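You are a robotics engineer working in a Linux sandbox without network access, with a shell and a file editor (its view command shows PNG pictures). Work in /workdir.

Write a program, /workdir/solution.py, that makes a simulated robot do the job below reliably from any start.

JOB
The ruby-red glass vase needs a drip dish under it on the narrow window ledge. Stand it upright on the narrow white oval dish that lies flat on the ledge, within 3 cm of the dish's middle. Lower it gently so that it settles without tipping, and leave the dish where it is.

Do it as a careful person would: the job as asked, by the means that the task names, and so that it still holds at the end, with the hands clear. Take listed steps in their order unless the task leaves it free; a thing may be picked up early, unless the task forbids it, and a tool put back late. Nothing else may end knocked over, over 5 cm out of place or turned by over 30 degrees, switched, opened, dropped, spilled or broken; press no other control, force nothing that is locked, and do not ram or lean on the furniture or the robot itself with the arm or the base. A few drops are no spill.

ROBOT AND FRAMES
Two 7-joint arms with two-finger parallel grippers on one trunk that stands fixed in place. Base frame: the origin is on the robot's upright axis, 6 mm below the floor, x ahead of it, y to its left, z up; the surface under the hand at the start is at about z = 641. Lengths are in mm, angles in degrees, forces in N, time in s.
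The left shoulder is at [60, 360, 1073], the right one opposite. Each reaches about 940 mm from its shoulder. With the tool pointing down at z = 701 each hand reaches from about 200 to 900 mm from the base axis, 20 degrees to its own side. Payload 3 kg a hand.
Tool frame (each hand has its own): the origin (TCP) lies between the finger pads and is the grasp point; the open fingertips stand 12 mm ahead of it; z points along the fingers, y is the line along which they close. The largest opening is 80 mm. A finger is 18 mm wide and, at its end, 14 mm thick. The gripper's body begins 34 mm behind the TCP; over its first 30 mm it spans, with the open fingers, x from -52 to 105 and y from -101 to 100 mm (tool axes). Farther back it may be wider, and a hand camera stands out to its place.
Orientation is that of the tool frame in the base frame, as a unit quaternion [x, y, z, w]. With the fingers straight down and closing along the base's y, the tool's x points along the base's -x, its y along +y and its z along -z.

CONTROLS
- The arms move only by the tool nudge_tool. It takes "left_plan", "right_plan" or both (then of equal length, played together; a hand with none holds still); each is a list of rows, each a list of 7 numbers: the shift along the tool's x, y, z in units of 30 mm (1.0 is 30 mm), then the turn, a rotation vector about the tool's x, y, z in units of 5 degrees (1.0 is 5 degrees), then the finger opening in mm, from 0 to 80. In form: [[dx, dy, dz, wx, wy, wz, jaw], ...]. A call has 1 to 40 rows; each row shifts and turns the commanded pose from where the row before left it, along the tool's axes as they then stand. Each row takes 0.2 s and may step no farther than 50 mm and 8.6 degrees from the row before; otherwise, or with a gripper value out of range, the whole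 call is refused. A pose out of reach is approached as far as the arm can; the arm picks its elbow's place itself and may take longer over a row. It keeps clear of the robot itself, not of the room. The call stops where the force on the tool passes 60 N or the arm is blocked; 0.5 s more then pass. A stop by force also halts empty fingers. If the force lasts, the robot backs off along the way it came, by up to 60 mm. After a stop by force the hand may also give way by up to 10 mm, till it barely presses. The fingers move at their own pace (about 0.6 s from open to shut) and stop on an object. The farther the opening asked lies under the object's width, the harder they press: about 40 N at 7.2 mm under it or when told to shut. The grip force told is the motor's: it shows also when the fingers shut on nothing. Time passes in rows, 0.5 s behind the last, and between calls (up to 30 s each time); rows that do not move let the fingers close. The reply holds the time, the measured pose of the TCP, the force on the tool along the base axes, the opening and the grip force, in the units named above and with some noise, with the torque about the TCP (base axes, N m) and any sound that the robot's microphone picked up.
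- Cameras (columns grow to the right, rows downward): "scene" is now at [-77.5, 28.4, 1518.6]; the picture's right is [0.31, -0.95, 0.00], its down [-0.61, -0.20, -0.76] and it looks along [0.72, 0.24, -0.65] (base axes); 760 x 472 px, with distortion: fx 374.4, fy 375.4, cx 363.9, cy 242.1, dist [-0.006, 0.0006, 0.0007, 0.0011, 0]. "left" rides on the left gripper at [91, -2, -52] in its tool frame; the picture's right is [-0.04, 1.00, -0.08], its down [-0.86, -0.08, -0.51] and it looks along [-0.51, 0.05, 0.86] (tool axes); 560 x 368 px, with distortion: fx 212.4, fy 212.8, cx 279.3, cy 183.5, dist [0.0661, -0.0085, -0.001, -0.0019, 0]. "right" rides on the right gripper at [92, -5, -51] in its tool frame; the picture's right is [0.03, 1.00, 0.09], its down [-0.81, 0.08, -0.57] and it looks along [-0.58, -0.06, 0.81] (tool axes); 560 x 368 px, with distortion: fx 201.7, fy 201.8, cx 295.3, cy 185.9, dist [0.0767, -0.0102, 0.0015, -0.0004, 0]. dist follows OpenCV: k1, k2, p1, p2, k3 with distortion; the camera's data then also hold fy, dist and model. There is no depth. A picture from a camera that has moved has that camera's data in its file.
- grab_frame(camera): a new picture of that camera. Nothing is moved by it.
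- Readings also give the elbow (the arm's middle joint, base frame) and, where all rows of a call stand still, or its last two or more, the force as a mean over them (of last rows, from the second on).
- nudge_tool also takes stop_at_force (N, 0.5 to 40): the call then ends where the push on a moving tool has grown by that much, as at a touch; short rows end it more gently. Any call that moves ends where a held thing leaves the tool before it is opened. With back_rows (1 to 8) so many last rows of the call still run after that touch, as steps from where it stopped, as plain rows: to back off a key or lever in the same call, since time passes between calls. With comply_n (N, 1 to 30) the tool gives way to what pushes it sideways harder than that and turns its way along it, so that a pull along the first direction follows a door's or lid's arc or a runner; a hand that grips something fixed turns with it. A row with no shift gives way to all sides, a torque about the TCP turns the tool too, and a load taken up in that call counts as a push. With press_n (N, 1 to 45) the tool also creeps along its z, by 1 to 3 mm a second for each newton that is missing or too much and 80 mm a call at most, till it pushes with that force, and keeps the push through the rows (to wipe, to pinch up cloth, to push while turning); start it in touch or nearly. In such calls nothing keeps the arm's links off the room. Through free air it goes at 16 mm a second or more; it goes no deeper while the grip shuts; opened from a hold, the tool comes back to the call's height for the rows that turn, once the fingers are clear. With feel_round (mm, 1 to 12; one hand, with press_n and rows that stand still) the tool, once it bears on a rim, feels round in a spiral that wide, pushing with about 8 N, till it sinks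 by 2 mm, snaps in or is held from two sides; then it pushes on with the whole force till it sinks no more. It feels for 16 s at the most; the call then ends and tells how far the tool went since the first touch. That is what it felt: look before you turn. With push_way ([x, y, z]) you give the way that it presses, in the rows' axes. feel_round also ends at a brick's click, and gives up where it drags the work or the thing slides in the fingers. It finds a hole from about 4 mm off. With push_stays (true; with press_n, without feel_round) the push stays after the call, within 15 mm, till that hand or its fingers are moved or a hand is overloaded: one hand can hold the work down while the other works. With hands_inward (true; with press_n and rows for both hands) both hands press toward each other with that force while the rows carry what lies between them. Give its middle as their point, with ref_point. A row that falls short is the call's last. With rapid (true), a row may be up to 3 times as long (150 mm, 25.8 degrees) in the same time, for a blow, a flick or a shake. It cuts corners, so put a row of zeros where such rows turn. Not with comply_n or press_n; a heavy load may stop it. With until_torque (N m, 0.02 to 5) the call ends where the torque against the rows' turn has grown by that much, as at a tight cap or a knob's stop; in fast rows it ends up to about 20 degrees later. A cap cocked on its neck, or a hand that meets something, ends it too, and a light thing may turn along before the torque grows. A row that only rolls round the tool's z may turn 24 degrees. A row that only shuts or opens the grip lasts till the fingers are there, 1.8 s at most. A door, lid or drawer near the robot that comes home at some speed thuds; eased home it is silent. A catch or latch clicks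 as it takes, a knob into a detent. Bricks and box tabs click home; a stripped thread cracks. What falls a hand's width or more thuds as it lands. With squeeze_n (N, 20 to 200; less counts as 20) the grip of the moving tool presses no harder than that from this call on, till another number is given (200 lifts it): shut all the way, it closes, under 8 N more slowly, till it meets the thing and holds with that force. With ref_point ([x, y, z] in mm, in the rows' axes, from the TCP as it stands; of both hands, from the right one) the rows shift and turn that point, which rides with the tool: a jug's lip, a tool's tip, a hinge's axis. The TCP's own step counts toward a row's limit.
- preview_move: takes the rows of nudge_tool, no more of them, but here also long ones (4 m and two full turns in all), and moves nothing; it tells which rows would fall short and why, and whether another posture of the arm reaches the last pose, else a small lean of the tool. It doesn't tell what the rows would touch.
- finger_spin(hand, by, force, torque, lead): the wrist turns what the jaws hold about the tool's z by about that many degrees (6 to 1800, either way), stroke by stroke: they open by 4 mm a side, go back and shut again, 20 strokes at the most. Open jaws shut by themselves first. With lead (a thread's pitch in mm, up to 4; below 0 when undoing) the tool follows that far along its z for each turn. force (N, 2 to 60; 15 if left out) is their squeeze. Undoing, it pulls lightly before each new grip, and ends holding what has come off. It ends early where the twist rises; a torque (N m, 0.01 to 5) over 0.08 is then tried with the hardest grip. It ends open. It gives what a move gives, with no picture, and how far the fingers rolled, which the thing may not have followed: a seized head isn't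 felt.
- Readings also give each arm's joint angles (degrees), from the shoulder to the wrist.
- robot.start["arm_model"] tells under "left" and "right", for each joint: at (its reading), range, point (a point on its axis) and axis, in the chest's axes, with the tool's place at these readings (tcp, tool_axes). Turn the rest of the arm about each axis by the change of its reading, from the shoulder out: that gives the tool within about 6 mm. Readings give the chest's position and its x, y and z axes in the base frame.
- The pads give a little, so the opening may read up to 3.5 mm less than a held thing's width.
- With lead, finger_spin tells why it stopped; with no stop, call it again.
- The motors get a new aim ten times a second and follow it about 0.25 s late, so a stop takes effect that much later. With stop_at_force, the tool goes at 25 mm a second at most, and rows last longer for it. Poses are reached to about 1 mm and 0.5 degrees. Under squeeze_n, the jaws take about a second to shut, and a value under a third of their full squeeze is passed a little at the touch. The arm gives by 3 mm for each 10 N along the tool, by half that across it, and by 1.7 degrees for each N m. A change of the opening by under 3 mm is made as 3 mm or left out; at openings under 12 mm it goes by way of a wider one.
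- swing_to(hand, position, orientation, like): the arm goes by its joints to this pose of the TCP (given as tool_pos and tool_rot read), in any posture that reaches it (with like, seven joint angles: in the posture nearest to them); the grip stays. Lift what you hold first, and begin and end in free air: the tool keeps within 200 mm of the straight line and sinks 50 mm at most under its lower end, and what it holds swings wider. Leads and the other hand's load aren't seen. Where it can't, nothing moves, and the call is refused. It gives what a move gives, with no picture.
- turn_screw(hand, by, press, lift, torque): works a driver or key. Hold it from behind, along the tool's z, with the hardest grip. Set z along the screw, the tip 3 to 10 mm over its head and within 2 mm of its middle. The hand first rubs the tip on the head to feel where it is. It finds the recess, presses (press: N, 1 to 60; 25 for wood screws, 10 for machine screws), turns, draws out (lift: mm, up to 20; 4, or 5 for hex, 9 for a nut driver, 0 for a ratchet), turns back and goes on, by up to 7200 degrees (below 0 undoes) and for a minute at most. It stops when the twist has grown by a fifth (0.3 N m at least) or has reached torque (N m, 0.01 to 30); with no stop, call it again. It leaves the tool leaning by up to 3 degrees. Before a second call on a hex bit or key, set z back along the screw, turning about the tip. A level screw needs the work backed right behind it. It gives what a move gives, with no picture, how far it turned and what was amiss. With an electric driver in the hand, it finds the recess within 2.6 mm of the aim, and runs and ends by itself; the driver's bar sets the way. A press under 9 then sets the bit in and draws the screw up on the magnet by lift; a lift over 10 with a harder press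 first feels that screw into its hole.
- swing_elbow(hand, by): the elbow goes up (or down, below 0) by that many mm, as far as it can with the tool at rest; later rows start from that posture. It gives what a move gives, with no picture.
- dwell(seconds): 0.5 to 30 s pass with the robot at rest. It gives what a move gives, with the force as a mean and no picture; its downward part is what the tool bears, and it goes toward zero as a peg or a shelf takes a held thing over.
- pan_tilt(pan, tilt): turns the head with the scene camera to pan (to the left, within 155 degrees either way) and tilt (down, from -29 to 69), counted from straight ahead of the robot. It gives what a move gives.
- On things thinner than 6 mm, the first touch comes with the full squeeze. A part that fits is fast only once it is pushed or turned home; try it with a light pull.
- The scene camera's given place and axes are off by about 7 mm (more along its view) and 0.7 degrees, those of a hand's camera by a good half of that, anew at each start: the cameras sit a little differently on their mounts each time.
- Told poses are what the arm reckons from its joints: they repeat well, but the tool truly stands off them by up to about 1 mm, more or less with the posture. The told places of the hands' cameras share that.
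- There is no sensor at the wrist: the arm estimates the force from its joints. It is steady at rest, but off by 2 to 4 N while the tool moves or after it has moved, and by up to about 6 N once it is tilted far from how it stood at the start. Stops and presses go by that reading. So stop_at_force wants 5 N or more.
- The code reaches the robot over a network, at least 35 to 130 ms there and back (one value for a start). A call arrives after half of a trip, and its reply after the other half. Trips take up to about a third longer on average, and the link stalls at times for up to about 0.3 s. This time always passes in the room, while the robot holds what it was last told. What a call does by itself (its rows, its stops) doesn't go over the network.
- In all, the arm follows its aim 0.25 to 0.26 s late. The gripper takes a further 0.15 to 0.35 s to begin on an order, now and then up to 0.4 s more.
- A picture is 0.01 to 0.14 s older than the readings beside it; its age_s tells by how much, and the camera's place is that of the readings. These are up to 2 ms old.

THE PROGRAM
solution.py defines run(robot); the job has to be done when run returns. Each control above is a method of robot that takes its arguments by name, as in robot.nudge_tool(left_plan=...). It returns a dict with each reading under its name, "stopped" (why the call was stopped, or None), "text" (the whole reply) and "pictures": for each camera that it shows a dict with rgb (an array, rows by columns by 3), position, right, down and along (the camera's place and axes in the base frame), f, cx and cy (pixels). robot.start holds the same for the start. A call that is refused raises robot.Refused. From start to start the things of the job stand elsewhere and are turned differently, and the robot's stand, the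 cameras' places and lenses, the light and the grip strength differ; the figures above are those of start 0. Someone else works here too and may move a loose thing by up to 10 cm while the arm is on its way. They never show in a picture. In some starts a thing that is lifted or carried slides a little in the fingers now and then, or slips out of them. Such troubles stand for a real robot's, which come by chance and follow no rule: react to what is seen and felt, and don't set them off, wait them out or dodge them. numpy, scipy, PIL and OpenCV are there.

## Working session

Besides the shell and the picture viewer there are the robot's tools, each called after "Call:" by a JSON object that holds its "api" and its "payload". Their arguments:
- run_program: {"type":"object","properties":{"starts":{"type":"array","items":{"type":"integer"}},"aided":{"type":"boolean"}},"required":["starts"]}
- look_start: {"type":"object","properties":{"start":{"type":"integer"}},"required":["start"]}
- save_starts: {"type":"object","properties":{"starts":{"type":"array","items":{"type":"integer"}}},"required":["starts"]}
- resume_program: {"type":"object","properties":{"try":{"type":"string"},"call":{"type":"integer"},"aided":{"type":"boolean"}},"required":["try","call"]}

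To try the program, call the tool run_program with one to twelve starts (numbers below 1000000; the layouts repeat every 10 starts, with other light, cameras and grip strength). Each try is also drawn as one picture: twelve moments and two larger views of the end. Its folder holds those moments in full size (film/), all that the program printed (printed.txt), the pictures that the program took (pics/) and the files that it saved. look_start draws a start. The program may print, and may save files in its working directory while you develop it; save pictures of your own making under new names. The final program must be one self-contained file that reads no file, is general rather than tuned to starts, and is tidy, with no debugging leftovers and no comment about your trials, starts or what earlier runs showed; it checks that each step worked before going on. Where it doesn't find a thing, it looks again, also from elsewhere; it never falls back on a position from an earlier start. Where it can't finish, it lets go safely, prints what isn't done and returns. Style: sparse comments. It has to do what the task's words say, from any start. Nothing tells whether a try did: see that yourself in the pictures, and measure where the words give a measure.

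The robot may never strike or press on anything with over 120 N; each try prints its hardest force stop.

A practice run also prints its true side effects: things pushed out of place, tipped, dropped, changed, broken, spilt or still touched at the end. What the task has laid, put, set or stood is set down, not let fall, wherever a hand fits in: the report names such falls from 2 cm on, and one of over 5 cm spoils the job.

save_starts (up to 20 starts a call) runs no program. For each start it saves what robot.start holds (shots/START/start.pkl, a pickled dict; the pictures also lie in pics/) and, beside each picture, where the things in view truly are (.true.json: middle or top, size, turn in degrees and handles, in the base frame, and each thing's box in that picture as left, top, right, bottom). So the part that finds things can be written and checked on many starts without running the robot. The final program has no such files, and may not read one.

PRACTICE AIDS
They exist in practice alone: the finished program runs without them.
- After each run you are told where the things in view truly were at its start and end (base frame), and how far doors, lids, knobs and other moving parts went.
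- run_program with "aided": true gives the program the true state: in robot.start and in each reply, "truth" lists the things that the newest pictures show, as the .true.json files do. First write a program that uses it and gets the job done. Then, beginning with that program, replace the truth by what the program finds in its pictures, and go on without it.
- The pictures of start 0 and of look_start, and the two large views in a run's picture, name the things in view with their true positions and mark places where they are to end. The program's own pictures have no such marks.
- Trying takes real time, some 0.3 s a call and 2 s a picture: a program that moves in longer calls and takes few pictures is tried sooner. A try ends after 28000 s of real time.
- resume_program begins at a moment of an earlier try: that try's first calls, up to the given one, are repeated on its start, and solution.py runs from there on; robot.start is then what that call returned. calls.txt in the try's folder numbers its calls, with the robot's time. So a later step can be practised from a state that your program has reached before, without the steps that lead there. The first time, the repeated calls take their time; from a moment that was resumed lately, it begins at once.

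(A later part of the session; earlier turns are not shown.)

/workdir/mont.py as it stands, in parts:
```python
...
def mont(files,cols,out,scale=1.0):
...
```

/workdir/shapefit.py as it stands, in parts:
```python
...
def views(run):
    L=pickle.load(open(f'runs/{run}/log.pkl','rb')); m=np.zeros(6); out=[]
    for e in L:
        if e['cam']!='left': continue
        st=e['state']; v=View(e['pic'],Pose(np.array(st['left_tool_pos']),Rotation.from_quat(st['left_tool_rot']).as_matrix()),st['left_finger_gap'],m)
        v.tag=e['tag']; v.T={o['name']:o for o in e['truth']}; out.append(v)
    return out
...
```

View /workdir/v/b.jpg

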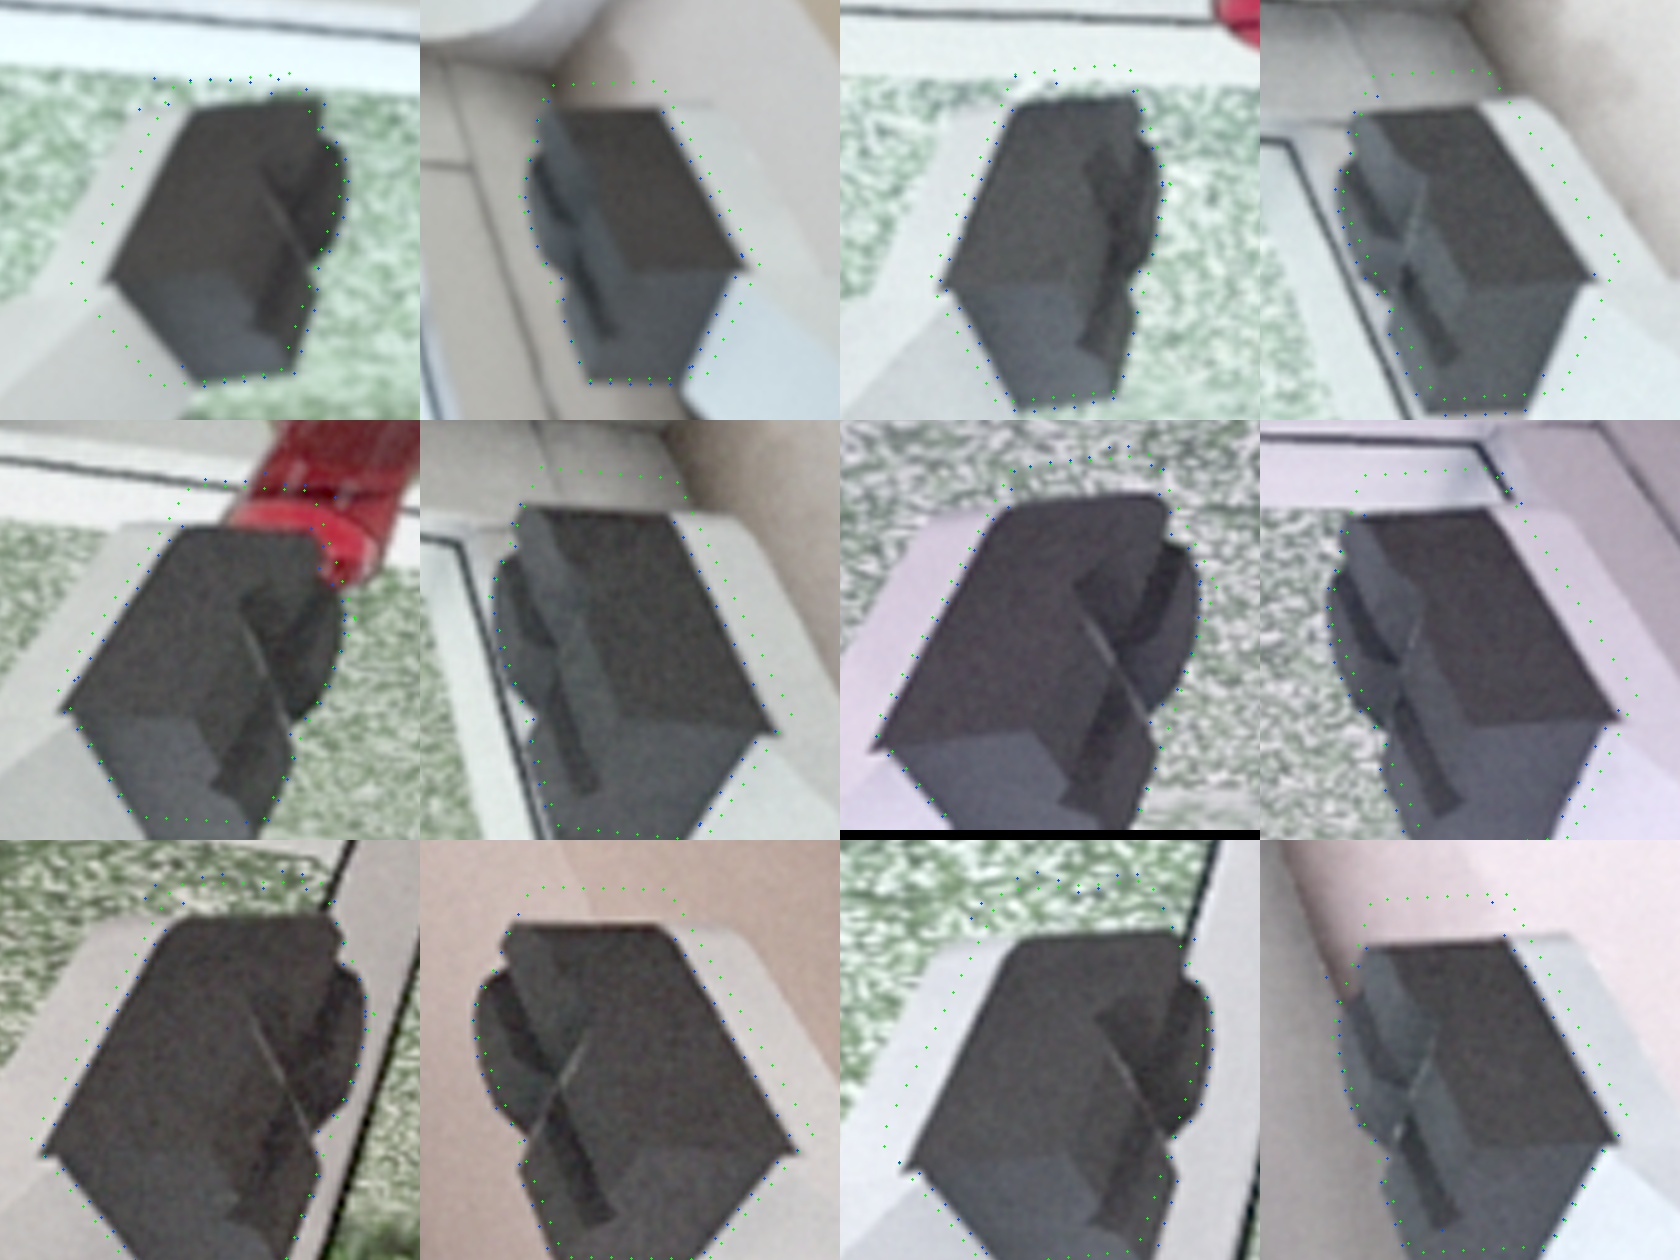

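```bash
cd /workdir && ls && cat src/a_core.py
```

```text
armdev.py
base_exp.py
dev.py
mont.py
mounts.pkl
ov.py
pics
runs
shapefit.py
shots
solution.py
src
start0
tr.py
v
"""Stand the ruby vase on the oval dish on the window ledge.

The left hand does the job and its camera does the looking. Lengths are in mm, angles in degrees.
"""
from dataclasses import dataclass, replace
from itertools import product

import cv2
import numpy as np
from scipy import ndimage
from scipy.optimize import least_squares, minimize
from scipy.spatial.transform import Rotation

UP = np.array([0.0, 0.0, 1.0])

VASE_PROFILE = ((0.0, 35.4), (80.5, 37.8), (99.5, 25.8), (136.0, 28.4))  # height, radius
DISH_HALF, DISH_RIM, DISH_FLOOR = (50.0, 92.0), 19.0, 5.0
DISH_SQUARENESS = 2.95
PAD = ((8.7, 0.5, -5.5), (8.7, 10.5, -5.5), (8.7, 10.5, 11.5), (8.7, 0.5, 11.5))


# ---------------------------------------------------------------- geometry

def unit(v):
    return v / np.maximum(np.linalg.norm(v, axis=-1, keepdims=True), 1e-9)


def turned(vector):
    return Rotation.from_rotvec(np.radians(vector)).as_matrix()


def turn_of(axes):
    return np.degrees(Rotation.from_matrix(axes).as_rotvec())


def grid(xs, ys, zs):
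    return np.stack(np.meshgrid(xs, ys, zs, indexing="ij"), -1).astype(float)


def ring(radius, height, count=48):
    a = np.linspace(0, 2 * np.pi, count, endpoint=False)
    return np.column_stack([radius * np.cos(a), radius * np.sin(a), np.full(count, height)])


@dataclass
class Pose:
    at: np.ndarray
    axes: np.ndarray

    def place(self, points):
        return np.asarray(points, float) @ self.axes.T + self.at

    def local(self, points):
        return (np.asarray(points, float) - self.at) @ self.axes

    def __matmul__(self, other):
        return Pose(self.place(other.at), self.axes @ other.axes)

    def inverse(self):
        return Pose(-self.at @ self.axes, self.axes.T)

    def shifted(self, by):
        return Pose(self.at + by, self.axes)

    def backed(self, by):
        return self.shifted(-by * self.axes[:, 2])

    def toward(self, other, share):
        turn = turn_of(self.axes.T @ other.axes)
        return Pose(self.at + share * (other.at - self.at), self.axes @ turned(share * turn))

    def steps_to(self, other, length, angle):
        count = max(np.linalg.norm(other.at - self.at) / length,
                    np.linalg.norm(turn_of(self.axes.T @ other.axes)) / angle, 1)
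        return [self.toward(other, s) for s in np.linspace(0, 1, int(np.ceil(count)) + 1)[1:]]

    @property
    def tilt(self):
        return np.degrees(np.arccos(np.clip(self.axes[2, 2], -1, 1)))


def level(at, yaw=0.0):
    return Pose(np.array(at, float), turned(yaw * UP))


def attitude(lean, heading):
    """Tool axes for fingers that close level and lean from straight down toward the heading."""
    return turned(heading * UP) @ turned([0, 180 - lean, 0])


def vase_parts():
    rings = [ring(radius, height) for height, radius in VASE_PROFILE]
    return [np.vstack(pair) for pair in zip(rings, rings[1:])]


def dish_parts():
    rim = ring(1.0, DISH_RIM, 72)
    rim[:, :2] *= DISH_HALF / np.linalg.norm(rim[:, :2], DISH_SQUARENESS, axis=1, keepdims=True)
    return [rim]


def pad_parts(gap):
    return [np.array([(sx * x, sy * (gap / 2 + y), z) for x, y, z in PAD for sx in (-1, 1)]) for sy in (-1, 1)]


def finger_parts(gap):
    sections = [grid((-w, w), (gap / 2 + a, gap / 2 + b), [z]).reshape(-1, 3)
                for w, a, b, z in ((10, -1, 16, 13), (10, -1, 17, -7), (12, 8, 29, -26), (12, 0, 29, -36))]
    return [np.vstack(pair) * (1, side, 1) for pair in zip(sections, sections[1:]) for side in (-1, 1)]


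@dataclass
class Body:
    """A thing made of convex parts, and the kind of picture in which its outline shows best."""
    parts: list
    layer: str
    pose: Pose
    scale: float = 1.0

    def place(self, points):
        return self.pose.place(np.asarray(points, float) * self.scale)

    def placed_parts(self):
        return [self.place(part) for part in self.parts]


# ---------------------------------------------------------------- pictures

class View:
    """A hand camera picture. All views share `mount`, the camera's error in place and aim."""

    def __init__(self, picture, tool, gap, mount):
        self.picture, self.tool, self.gap, self.mount = picture, tool, gap, mount
        self.camera = Pose(np.array(picture["position"], float),
                           np.column_stack([picture[k] for k in ("right", "down", "along")]))
        rgb = np.asarray(picture["rgb"], np.float32)
        rgb = cv2.GaussianBlur(rgb / np.percentile(rgb, 92, axis=(0, 1)).clip(1).astype(np.float32), (0, 0), 0.6)
        red, green, blue = np.moveaxis(rgb, -1, 0)
        self.grey = rgb.mean(-1)
        self.dark = -self.grey
        self.ruby = red - 1.5 * green
        self.warmth = (red - (green + blue) / 2) / (self.grey + 0.1)
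        self.seams = cv2.morphologyEx(self.grey, cv2.MORPH_BLACKHAT, np.ones((7, 7), np.uint8))
        is_red = cv2.GaussianBlur((red - green) / (red + green + 0.1), (0, 0), 0.8) > 0.3
        self.blobs = ndimage.label(ndimage.binary_fill_holes(ndimage.binary_closing(is_red, iterations=2)))[0]

    def project(self, points, mount=None):
        mount = self.mount if mount is None else mount
        q = (self.camera.local(points) - mount[:3]) @ turned(mount[3:])
        depth = np.maximum(q[..., 2], 5.0)
        x, y = q[..., 0] / depth, q[..., 1] / depth
        c = self.picture
        k1, k2, p1, p2, k3 = c.get("dist", np.zeros(5))
        r2 = np.minimum(x * x + y * y, 4.0)
        gain, near = 1 + r2 * (k1 + r2 * (k2 + r2 * k3)), r2 < 4.0
        u = x * gain + near * (2 * p1 * x * y + p2 * (r2 + 2 * x * x))
        v = y * gain + near * (2 * p2 * x * y + p1 * (r2 + 2 * y * y))
        return np.stack([c["f"] * u + c["cx"], c.get("fy", c["f"]) * v + c["cy"]], -1)

    def point_at(self, pixel, height):
        c = self.picture
        lens = np.array([[c["f"], 0, c["cx"]], [0, c.get("fy", c["f"]), c["cy"]], [0, 0, 1]], float)
        flat = cv2.undistortPoints(np.array([[pixel]], float), lens, np.array(c.get("dist", np.zeros(5)), float))
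        ray = self.camera.axes @ turned(self.mount[3:]) @ np.append(flat, 1)
        eye = self.camera.place(self.mount[:3])
        return eye + ray * (height - eye[2]) / min(ray[2], -1e-3)

    def mask(self, parts, grow=0):
        mask = np.zeros(self.grey.shape, np.uint8)
        for part in parts:
            corners = np.round(self.project(part).clip(-5000, 5000) * 16).astype(np.int32)
            cv2.fillConvexPoly(mask, cv2.convexHull(corners), 1, shift=4)
        return cv2.dilate(mask, np.ones((2 * grow + 1,) * 2, np.uint8)) > 0

    def unhidden(self, screens=()):
        """The pixels that neither the fingers nor the given bodies cover."""
        parts = [self.tool.place(part) for part in finger_parts(self.gap)]
        parts += [part for body in screens for part in body.placed_parts()]
        return (~self.mask(parts, grow=3)).astype(np.float32)


def sample(image, pixels):
    return ndimage.map_coordinates(image, [pixels[..., 1], pixels[..., 0]], order=1, cval=0.0)


def outline(view, body, spacing=4.0):
    """Points of the body on its outline, and their outward normals in the picture."""
    points, normals = [], []
    pixels = [view.project(part) for part in body.placed_parts()]
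    hulls = [cv2.convexHull(p.astype(np.float32), returnPoints=False)[:, 0] for p in pixels]
    sides = [np.roll(p[h], -1, 0) - p[h] for p, h in zip(pixels, hulls)]
    outward = [unit(s[:, ::-1] * (1, -1)) for s in sides]
    for i, part in enumerate(body.parts):
        run = np.append(0, np.cumsum(np.linalg.norm(sides[i], axis=1)))
        stops = np.arange(0, run[-1], max(spacing, run[-1] / 150))
        loop = part[np.append(hulls[i], hulls[i][0])]
        found = np.column_stack([np.interp(stops, run, column) for column in loop.T])
        seen = view.project(body.place(found))
        normal = outward[i][np.searchsorted(run, stops, "right") - 1]
        keep = np.ones(len(found), bool)
        for j in set(range(len(hulls))) - {i}:
            beyond = (seen + 1.5 * normal) @ outward[j].T - np.sum(pixels[j][hulls[j]] * outward[j], 1)
            keep &= beyond.max(1) > 1.0
        points.append(found[keep])
        normals.append(normal[keep])
    return np.vstack(points), np.vstack(normals)


@dataclass
class Edges:
    """Points of a body and the picture edges that they were matched with."""
    view: View
    points: np.ndarray
    normals: np.ndarray
    pixels: np.ndarray
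    weights: np.ndarray

    def misses(self, body, mount=None):
        return np.sum((self.view.project(body.place(self.points), mount) - self.pixels) * self.normals, 1)


def match_edges(view, body, reach, screens=()):
    points, normals = outline(view, body)
    seen = view.project(body.place(points))
    free = view.unhidden(screens) if body.layer != "dark" else np.ones_like(view.grey)
    keep = np.all([sample(free, seen + d * normals) > 0.99 for d in (-3, 0, 3)], axis=0)
    points, normals, seen = points[keep], normals[keep], seen[keep]
    offsets = np.arange(-reach - 1.5, reach + 1.6, 0.5)
    line = seen[:, None] + offsets[:, None] * normals[:, None]
    along = (normals[:, ::-1] * (1, -1))[:, None]
    profile = np.mean([sample(getattr(view, body.layer), line + d * along) for d in (-1.3, 0, 1.3)], axis=0)
    usable = ndimage.minimum_filter1d(sample(free, line), 7, axis=1)[:, 2:-2] > 0.99
    fall = (profile[:, :-4] - profile[:, 4:]) * usable
    offsets = offsets[2:-2]
    peaks = (fall[:, 1:-1] >= fall[:, :-2]) & (fall[:, 1:-1] > fall[:, 2:])
    merit = peaks * fall[:, 1:-1].clip(0) * np.exp(-(offsets[1:-1] / reach) ** 2)
    rows, best = np.arange(len(fall)), merit.argmax(1) + 1
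    before, peak, after = (fall[rows, best + d] for d in (-1, 0, 1))
    shift = offsets[best] + (0.25 * (after - before) / np.maximum(2 * peak - before - after, 1e-6)).clip(-0.5, 0.5)
    weights = ((peak - 0.02) / 0.08).clip(0, 1) * (merit.max(1, initial=0) > 0)
    return Edges(view, points, normals, seen + shift[:, None] * normals, weights)
```

```bash
cd /workdir && cat base_exp.py armdev.py shapefit.py ov.py dev.py mont.py; cat solution.py | tail -120
```

```text
import numpy as np, pickle
from scipy.spatial.transform import Rotation as Rot

def attitude(lean, heading):
    t, p = np.radians([lean, heading])
    z = np.array([np.sin(t)*np.cos(p), np.sin(t)*np.sin(p), -np.cos(t)])
    y = np.array([-np.sin(p), np.cos(p), 0])
    return np.column_stack([np.cross(y, z), y, z])

class B:
    def __init__(s, robot):
        s.r = robot; s.last = robot.start; s.log=[]
    def pose(s, h):
        return np.array(s.last[h+'_tool_pos'], float), Rot.from_quat(s.last[h+'_tool_rot']).as_matrix()
    def move(s, h, p, R, jaw=80, step=35, turn=7, **kw):
        p0, R0 = s.pose(h); p=np.array(p,float)
        w = Rot.from_matrix(R0.T@R).as_rotvec()
        n = int(max(1, np.ceil(np.linalg.norm(p-p0)/step), np.ceil(np.degrees(np.linalg.norm(w))/turn)))
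        rows=[]; Rc=R0
        for i in range(n):
            rows.append([*map(float,Rc.T@(p-p0)/n/30), *map(float,np.degrees(w)/n/5), jaw]); Rc=Rc@Rot.from_rotvec(w/n).as_matrix()
        s.last = s.r.nudge_tool(**{h+'_plan': rows}, **kw)
        p1,R1=s.pose(h)
        print('move',h,np.round(p),'err',np.round(p1-p,1),round(np.degrees(Rot.from_matrix(R1.T@R).magnitude()),2),s.last['stopped'],s.last[h+'_wrist_force'],s.last[h+'_finger_gap'],s.last[h+'_gripper_force'],s.last[h+'_joint angles'],list(s.last['pictures']),s.last['t'])
    def snap(s, cam, tag):
        r = s.r.grab_frame(camera=cam)
        s.log.append(dict(tag=tag,cam=cam,pic=r['pictures'][cam],truth=r.get('truth'),state={k:v for k,v in s.last.items() if k not in('pictures','truth')}))
        return r

from dev import *
from scipy.spatial.transform import Rotation as Rot
class Arm:
    def __init__(s,start):
        m=start['arm_model']['left']; C=np.array(start['chest axes']).T; o=np.array(start['chest position'])
        s.q0=np.radians(m['at']); s.lim=np.radians(m['range']); s.P=np.array(m['point'])@C.T+o; s.A=np.array(m['axis'])@C.T
        s.tcp=C@m['tcp']+o; s.R=C@np.array(m['tool_axes']).T
    def fk(s,q):
        R=np.eye(3); t=np.zeros(3); P=[];A=[]
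        Rs=Rot.from_rotvec(s.A*(q-s.q0)[:,None]).as_matrix()
        for i in range(7):
            P.append(R@s.P[i]+t); A.append(R@s.A[i]); R=R@Rs[i]; t=P[-1]-R@s.P[i]
        return np.array(P),np.array(A),R@s.tcp+t,R@s.R
    def follow(s,q,p,R,W=np.ones(7)):
        for it in range(200):
            P,A,t,Rc=s.fk(q)
            e=np.r_[(p-t)/300,Rot.from_matrix(R@Rc.T).as_rotvec()]
            n=np.linalg.norm(e)
            if n<1e-3: break
            J=np.vstack([np.cross(A,t-P).T/300,A.T])*W
            q=np.clip(q+W*(J.T@np.linalg.solve(J@J.T+1e-4*np.eye(6),e*min(1,0.04/n))),*s.lim.T)
        return q
import sys; sys.path.insert(0,'src')
import a_core as S, pickle, numpy as np
from a_core import *
np.set_printoptions(precision=2,suppress=True,linewidth=200)
def views(run):
    L=pickle.load(open(f'runs/{run}/log.pkl','rb')); m=np.zeros(6); out=[]
    for e in L:
        if e['cam']!='left': continue
        st=e['state']; v=View(e['pic'],Pose(np.array(st['left_tool_pos']),Rotation.from_quat(st['left_tool_rot']).as_matrix()),st['left_finger_gap'],m)
        v.tag=e['tag']; v.T={o['name']:o for o in e['truth']}; out.append(v)
    return out
def bodies(v):
    a,d=v.T['ruby vase'],v.T['sandwich dish']
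    za=(a['centre'][2]+sum(a['foot_top_z']))/3-67.6; zd=(d['centre'][2]+sum(d['foot_top_z']))/3-10.1
    return Body(vase_parts(),'ruby',level([*a['centre'][:2],za])),Body(dish_parts(),'grey',level([*d['centre'][:2],zd],d['yaw']))
if __name__=='__main__':
  runs=[f'004_start{s}' for s in range(20,30)]
  V=[[v for v in views(r) if v.tag in('survey','far','near','at','mid','over') and 'sandwich dish' in v.T] for r in runs]
  for it,reach in enumerate((8,5,3,2.5,2.5)):
    E=[]
    for k,vs in enumerate(V):
        for v in vs:
            a,d=bodies(v)
            if v.gap>70: E.append((k,0,a,match_edges(v,a,reach)))
            E.append((k,1,d,match_edges(v,d,reach,[a])))
    H=np.array(S.VASE_PROFILE)
    def res(x):
        out=[]
        for k,kind,b,e in E:
            P=e.points.copy()
            if kind==0:
                z=P[:,2].copy(); P[:,:2]*=(1+np.interp(z,H[:,0],x[0:4])/np.interp(z,H[:,0],H[:,1]))[:,None]; P[:,2]+=np.interp(z,H[:,0],[0,*x[4:7]])
            else:
                u=P[:,:2]/S.DISH_HALF; u/=np.linalg.norm(u,S.DISH_SQUARENESS+x[10]*.1,axis=1,keepdims=True)
                P[:,:2]=u*(S.DISH_HALF+x[7:9]); P[:,2]+=x[9]+x[11]*u[:,1]**2*FREE; P[:,:2]+=x[12:14]*FREE
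            m=x[14+8*k:22+8*k]
            out.append((replace(e,points=P).misses(b,m[:6])+m[6+kind])*e.weights)
        out.append(x[14:]*np.tile([.1,.1,.1,1,1,1,8,8],len(V))); out.append(x[:14]*.01)
        return np.concatenate(out)
    FREE=it==4
    x0=np.r_[np.zeros(14),np.concatenate([np.r_[vs[0].mount,0,0] for vs in V])]
    r=least_squares(res,x0,loss='soft_l1',f_scale=.5,max_nfev=6); x=r.x
    for k,vs in enumerate(V): vs[0].mount[:]=x[14+8*k:20+8*k]
    H[:,1]+=x[:4]; H[1:,0]+=x[4:7]; S.VASE_PROFILE=H; S.DISH_HALF=S.DISH_HALF+x[7:9]; S.DISH_RIM+=x[9]; S.DISH_SQUARENESS+=x[10]*.1
    print(it,np.median(abs(r.fun)),H.tolist(),S.DISH_HALF,S.DISH_RIM,S.DISH_SQUARENESS,x[11:14],flush=True)
  print(x[14:].reshape(-1,8))
  pickle.dump({r:vs[0].mount for r,vs in zip(runs,V)},open('mounts.pkl','wb'))
from shapefit import *
from mont import mont
def draw(v,items,k=3,crop=None,gamma=1):
    im=cv2.resize((255*(np.asarray(v.picture['rgb'])[...,::-1]/255)**gamma).astype(np.uint8),None,fx=k,fy=k,interpolation=cv2.INTER_CUBIC)
    for b,e in items:
        for p,q,w in zip(v.project(b.place(e.points)),e.pixels,e.weights):
            cv2.circle(im,tuple(((p+.5)*k).astype(int)),1,(0,255,0),-1)
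            if w>.3: cv2.circle(im,tuple(((q+.5)*k).astype(int)),1,(255,80,0),-1)
    if crop is not None:
        im=np.pad(im,((400,400),(400,400),(0,0))); c=(np.array(crop[0])*k).astype(int)+400; r=crop[1]*k
        im=im[c[1]-r:c[1]+r,c[0]-r:c[0]+r]
    return im
if __name__=='__main__':
  M=pickle.load(open('mounts.pkl','rb')); ims=[]; im2=[]
  for s in (21,22,24,26,28,29):
    r=f'004_start{s}'; vs=views(r); vs[0].mount[:]=M[r]
    v=vs[1]; b=Body(pad_parts(v.gap),'dark',v.tool); e=match_edges(v,b,4)
    for y in (-46,46): im2.append(draw(v,[(b,e)],5,(v.project(v.tool.place([2,y,3])),42),.6))
    if s in(22,28):
      for v in vs:
        if v.tag in('far','at','mid'):
            a,d=bodies(v); ims.append(draw(v,[(a,match_edges(v,a,3)),(d,match_edges(v,d,3,[a]))],2)[:,200:])
  mont(ims,2,'v/a.jpg'); mont(im2,4,'v/b.jpg')
import json,pickle,cv2,numpy as np
from mont import mont
def load(s):
    d=pickle.load(open(f'shots/{s}/start.pkl','rb'))
    t={o['name']:o for o in json.load(open(f'shots/{s}/pics/000_scene.true.json'))['things']}
    return d,t
def project(c,P):
    P=np.asarray(P,float)
    R=np.array([c['right'],c['down'],c['along']],float)
    q=(P-np.array(c['position']))@R.T
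    z=np.maximum(q[...,2],1e-3); x=q[...,0]/z; y=q[...,1]/z
    k1,k2,p1,p2,k3=c['dist']; r2=np.minimum(x*x+y*y,4.5)
    g=1+k1*r2+k2*r2*r2+k3*r2**3
    u=x*g+2*p1*x*y+p2*(r2+2*x*x); v=y*g+p1*(r2+2*y*y)+2*p2*x*y
    return np.stack([c['f']*u+c['cx'],c['fy']*v+c['cy']],-1)
def ortho(c,z,x0=400,x1=900,y0=-550,y1=550,res=1.0):
    xs=np.arange(x1,x0,-res); ys=np.arange(y1,y0,-res)
    X,Y=np.meshgrid(xs,ys,indexing='ij')
    uv=project(c,np.stack([X,Y,np.full_like(X,z)],-1)).astype(np.float32)
    return cv2.remap(c['rgb'],uv[...,0],uv[...,1],cv2.INTER_CUBIC)
import cv2,numpy as np,sys
def mont(files,cols,out,scale=1.0):
    ims=[cv2.imread(f) if isinstance(f,str) else f for f in files]
    h=max(i.shape[0] for i in ims); w=max(i.shape[1] for i in ims)
    rows=(len(ims)+cols-1)//cols
    M=np.zeros((rows*h,cols*w,3),np.uint8)
    for k,i in enumerate(ims):
        M[k//cols*h:k//cols*h+i.shape[0],k%cols*w:k%cols*w+i.shape[1]]=i
    if scale!=1: M=cv2.resize(M,None,fx=scale,fy=scale,interpolation=cv2.INTER_AREA if scale<1 else cv2.INTER_CUBIC)
    cv2.imwrite(out,M)
if __name__=='__main__':
    mont(sys.argv[4:],int(sys.argv[2]),sys.argv[1],float(sys.argv[3]))
import numpy as np, pickle
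from scipy.spatial.transform import Rotation as Rot

def attitude(lean, heading):
    t, p = np.radians([lean, heading])
    z = np.array([np.sin(t)*np.cos(p), np.sin(t)*np.sin(p), -np.cos(t)])
    y = np.array([-np.sin(p), np.cos(p), 0])
    return np.column_stack([np.cross(y, z), y, z])

class B:
    def __init__(s, robot):
        s.r = robot; s.last = robot.start; s.log=[]
    def pose(s, h):
        return np.array(s.last[h+'_tool_pos'], float), Rot.from_quat(s.last[h+'_tool_rot']).as_matrix()
    def move(s, h, p, R, jaw=80, step=35, turn=7, **kw):
        p0, R0 = s.pose(h); p=np.array(p,float)
        w = Rot.from_matrix(R0.T@R).as_rotvec()
        n = int(max(1, np.ceil(np.linalg.norm(p-p0)/step), np.ceil(np.degrees(np.linalg.norm(w))/turn)))
        rows=[]; Rc=R0
        for i in range(n):
            rows.append([*map(float,Rc.T@(p-p0)/n/30), *map(float,np.degrees(w)/n/5), jaw]); Rc=Rc@Rot.from_rotvec(w/n).as_matrix()
        s.last = s.r.nudge_tool(**{h+'_plan': rows}, **kw)
        p1,R1=s.pose(h)
        print('move',h,np.round(p),'err',np.round(p1-p,1),round(np.degrees(Rot.from_matrix(R1.T@R).magnitude()),2),s.last['stopped'],s.last[h+'_wrist_force'],s.last[h+'_finger_gap'],s.last[h+'_gripper_force'],s.last[h+'_joint angles'],list(s.last['pictures']),s.last['t'])
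    def snap(s, cam, tag):
        r = s.r.grab_frame(camera=cam)
        s.log.append(dict(tag=tag,cam=cam,pic=r['pictures'][cam],truth=r.get('truth'),state={k:v for k,v in s.last.items() if k not in('pictures','truth')}))
        return r


import builtins
F=[]
def print(*a): F.append(' '.join(map(str,a)))
def run(robot):
    b=B(robot)
    try: go(robot,b)
    finally:
        pickle.dump(b.log,open('log.pkl','wb')); open('log.txt','w').write('\n'.join(F))
        pickle.dump(robot.start,open('start.pkl','wb'))
def go(robot,b):
    def truth(tag,cam='left'):
        r=b.snap(cam,tag)
        T.update({o['name']:o for o in r['truth']})
        print('   ',tag,[(o['centre'],o['tilt'],o['foot_top_z']) for o in r['truth'] if o['name'] in('ruby vase','sandwich dish')])
        if tag in('down','off'): builtins.print(F[-1])
        return np.array([*T['ruby vase']['centre'][:2],z0]),np.array([*T['sandwich dish']['centre'][:2],z0])
    T={o['name']:o for o in robot.start['truth']}
    z0=T['ruby vase']['foot_top_z'][0]
    p,R=b.pose('right'); b.move('right',[p[0]-20,p[1],1010],R)
    b.move('right',[380,-560,1010],R)
    rng=np.random.default_rng(int(p[0]*10))
    p,R=b.pose('left'); b.move('left',[400,p[1],950],R)
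    for y,h in ((230,-15),(60,15),(-130,0)):
        b.move('left',[400,y,950],attitude(3,h)); v,d=truth('survey')
    hp=-12 if v[1]<-100 else 0
    hd=45 if d[1]>320 else 12
    lean=18 if d[1]>320 else 13
    R=attitude(lean,hp)
    b.move('left',v+[0,0,118]-130*R[:,2],R); v,d=truth('far')
    for i in range(3):
        b.move('left',v+[0,0,118]-55*R[:,2],R); v0=v; v,d=truth('near')
        if np.linalg.norm(v-v0)<3: break
    g=v+[0,0,115]-3*R[:,2]
    b.move('left',g,R,step=10,stop_at_force=8); truth('at')
    b.last=robot.nudge_tool(left_plan=[[0,0,0,0,0,0,0]]); truth('shut')
    def lost():
        if b.last['stopped']:
            builtins.print(b.last['stopped'],b.last['left_finger_gap'])
            truth('slip'); b.last=robot.nudge_tool(left_plan=[[0,0,0,0,0,0,80]]); truth('slipopen')
            p,R=b.pose('left'); b.move('left',p-70*R[:,2],R); truth('off'); return True
    b.move('left',g+[0,0,32],R,jaw=0,step=7); truth('lift')
    if lost(): return
    R2=attitude(lean,hd); g2=d+[0,0,115]-3*R2[:,2]
    u=(g-g2)/np.linalg.norm(g-g2)
    b.move('left',g2+u*130+[0,0,32],R2,jaw=0,step=20); v,d=truth('mid')
    if lost(): return
    off=rng.choice([-16,-12,-8,-5,5,8,12,16]); yaw=np.radians(T['sandwich dish']['yaw']); builtins.print('offset',off)
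    g2=d+[0,0,115]-3*R2[:,2]+off*np.array([np.cos(yaw),np.sin(yaw),0])
    b.move('left',g2+[0,0,32],R2,jaw=0,step=20); v,d=truth('over')
    if lost(): return
    b.move('left',g2+[0,0,3],R2,jaw=0,step=1.5,stop_at_force=6); builtins.print(F[-1][:200])
    truth('down')
    b.last=robot.nudge_tool(left_plan=[[0,0,0,0,0,0,80]]); truth('open')
    b.move('left',g2-70*R2[:,2],R2,step=15); truth('off')
    b.move('left',g2-70*R2[:,2]+[-70,-20,60],R2); truth('end')
    if abs(d[0]-583)<2:
        b.move('left',[400,100,950],attitude(0,0)); b.move('left',[400,100,950],attitude(0,-90))
        b.move('right',[400,-230,1020],attitude(50,90)); b.snap('right','hand')
```

```bash
cd /workdir && cat > t1.py <<'E'
from shapefit import *
from mont import mont
ims=[]
for s in (21,25,26,28):
    vs=views(f'004_start{s}')
    ims+= [np.asarray(v.picture['rgb'])[...,::-1].copy() for v in vs[:3]]
mont(ims,3,'v/a.jpg')
E
python3 t1.py
```

```text
(no output)
```

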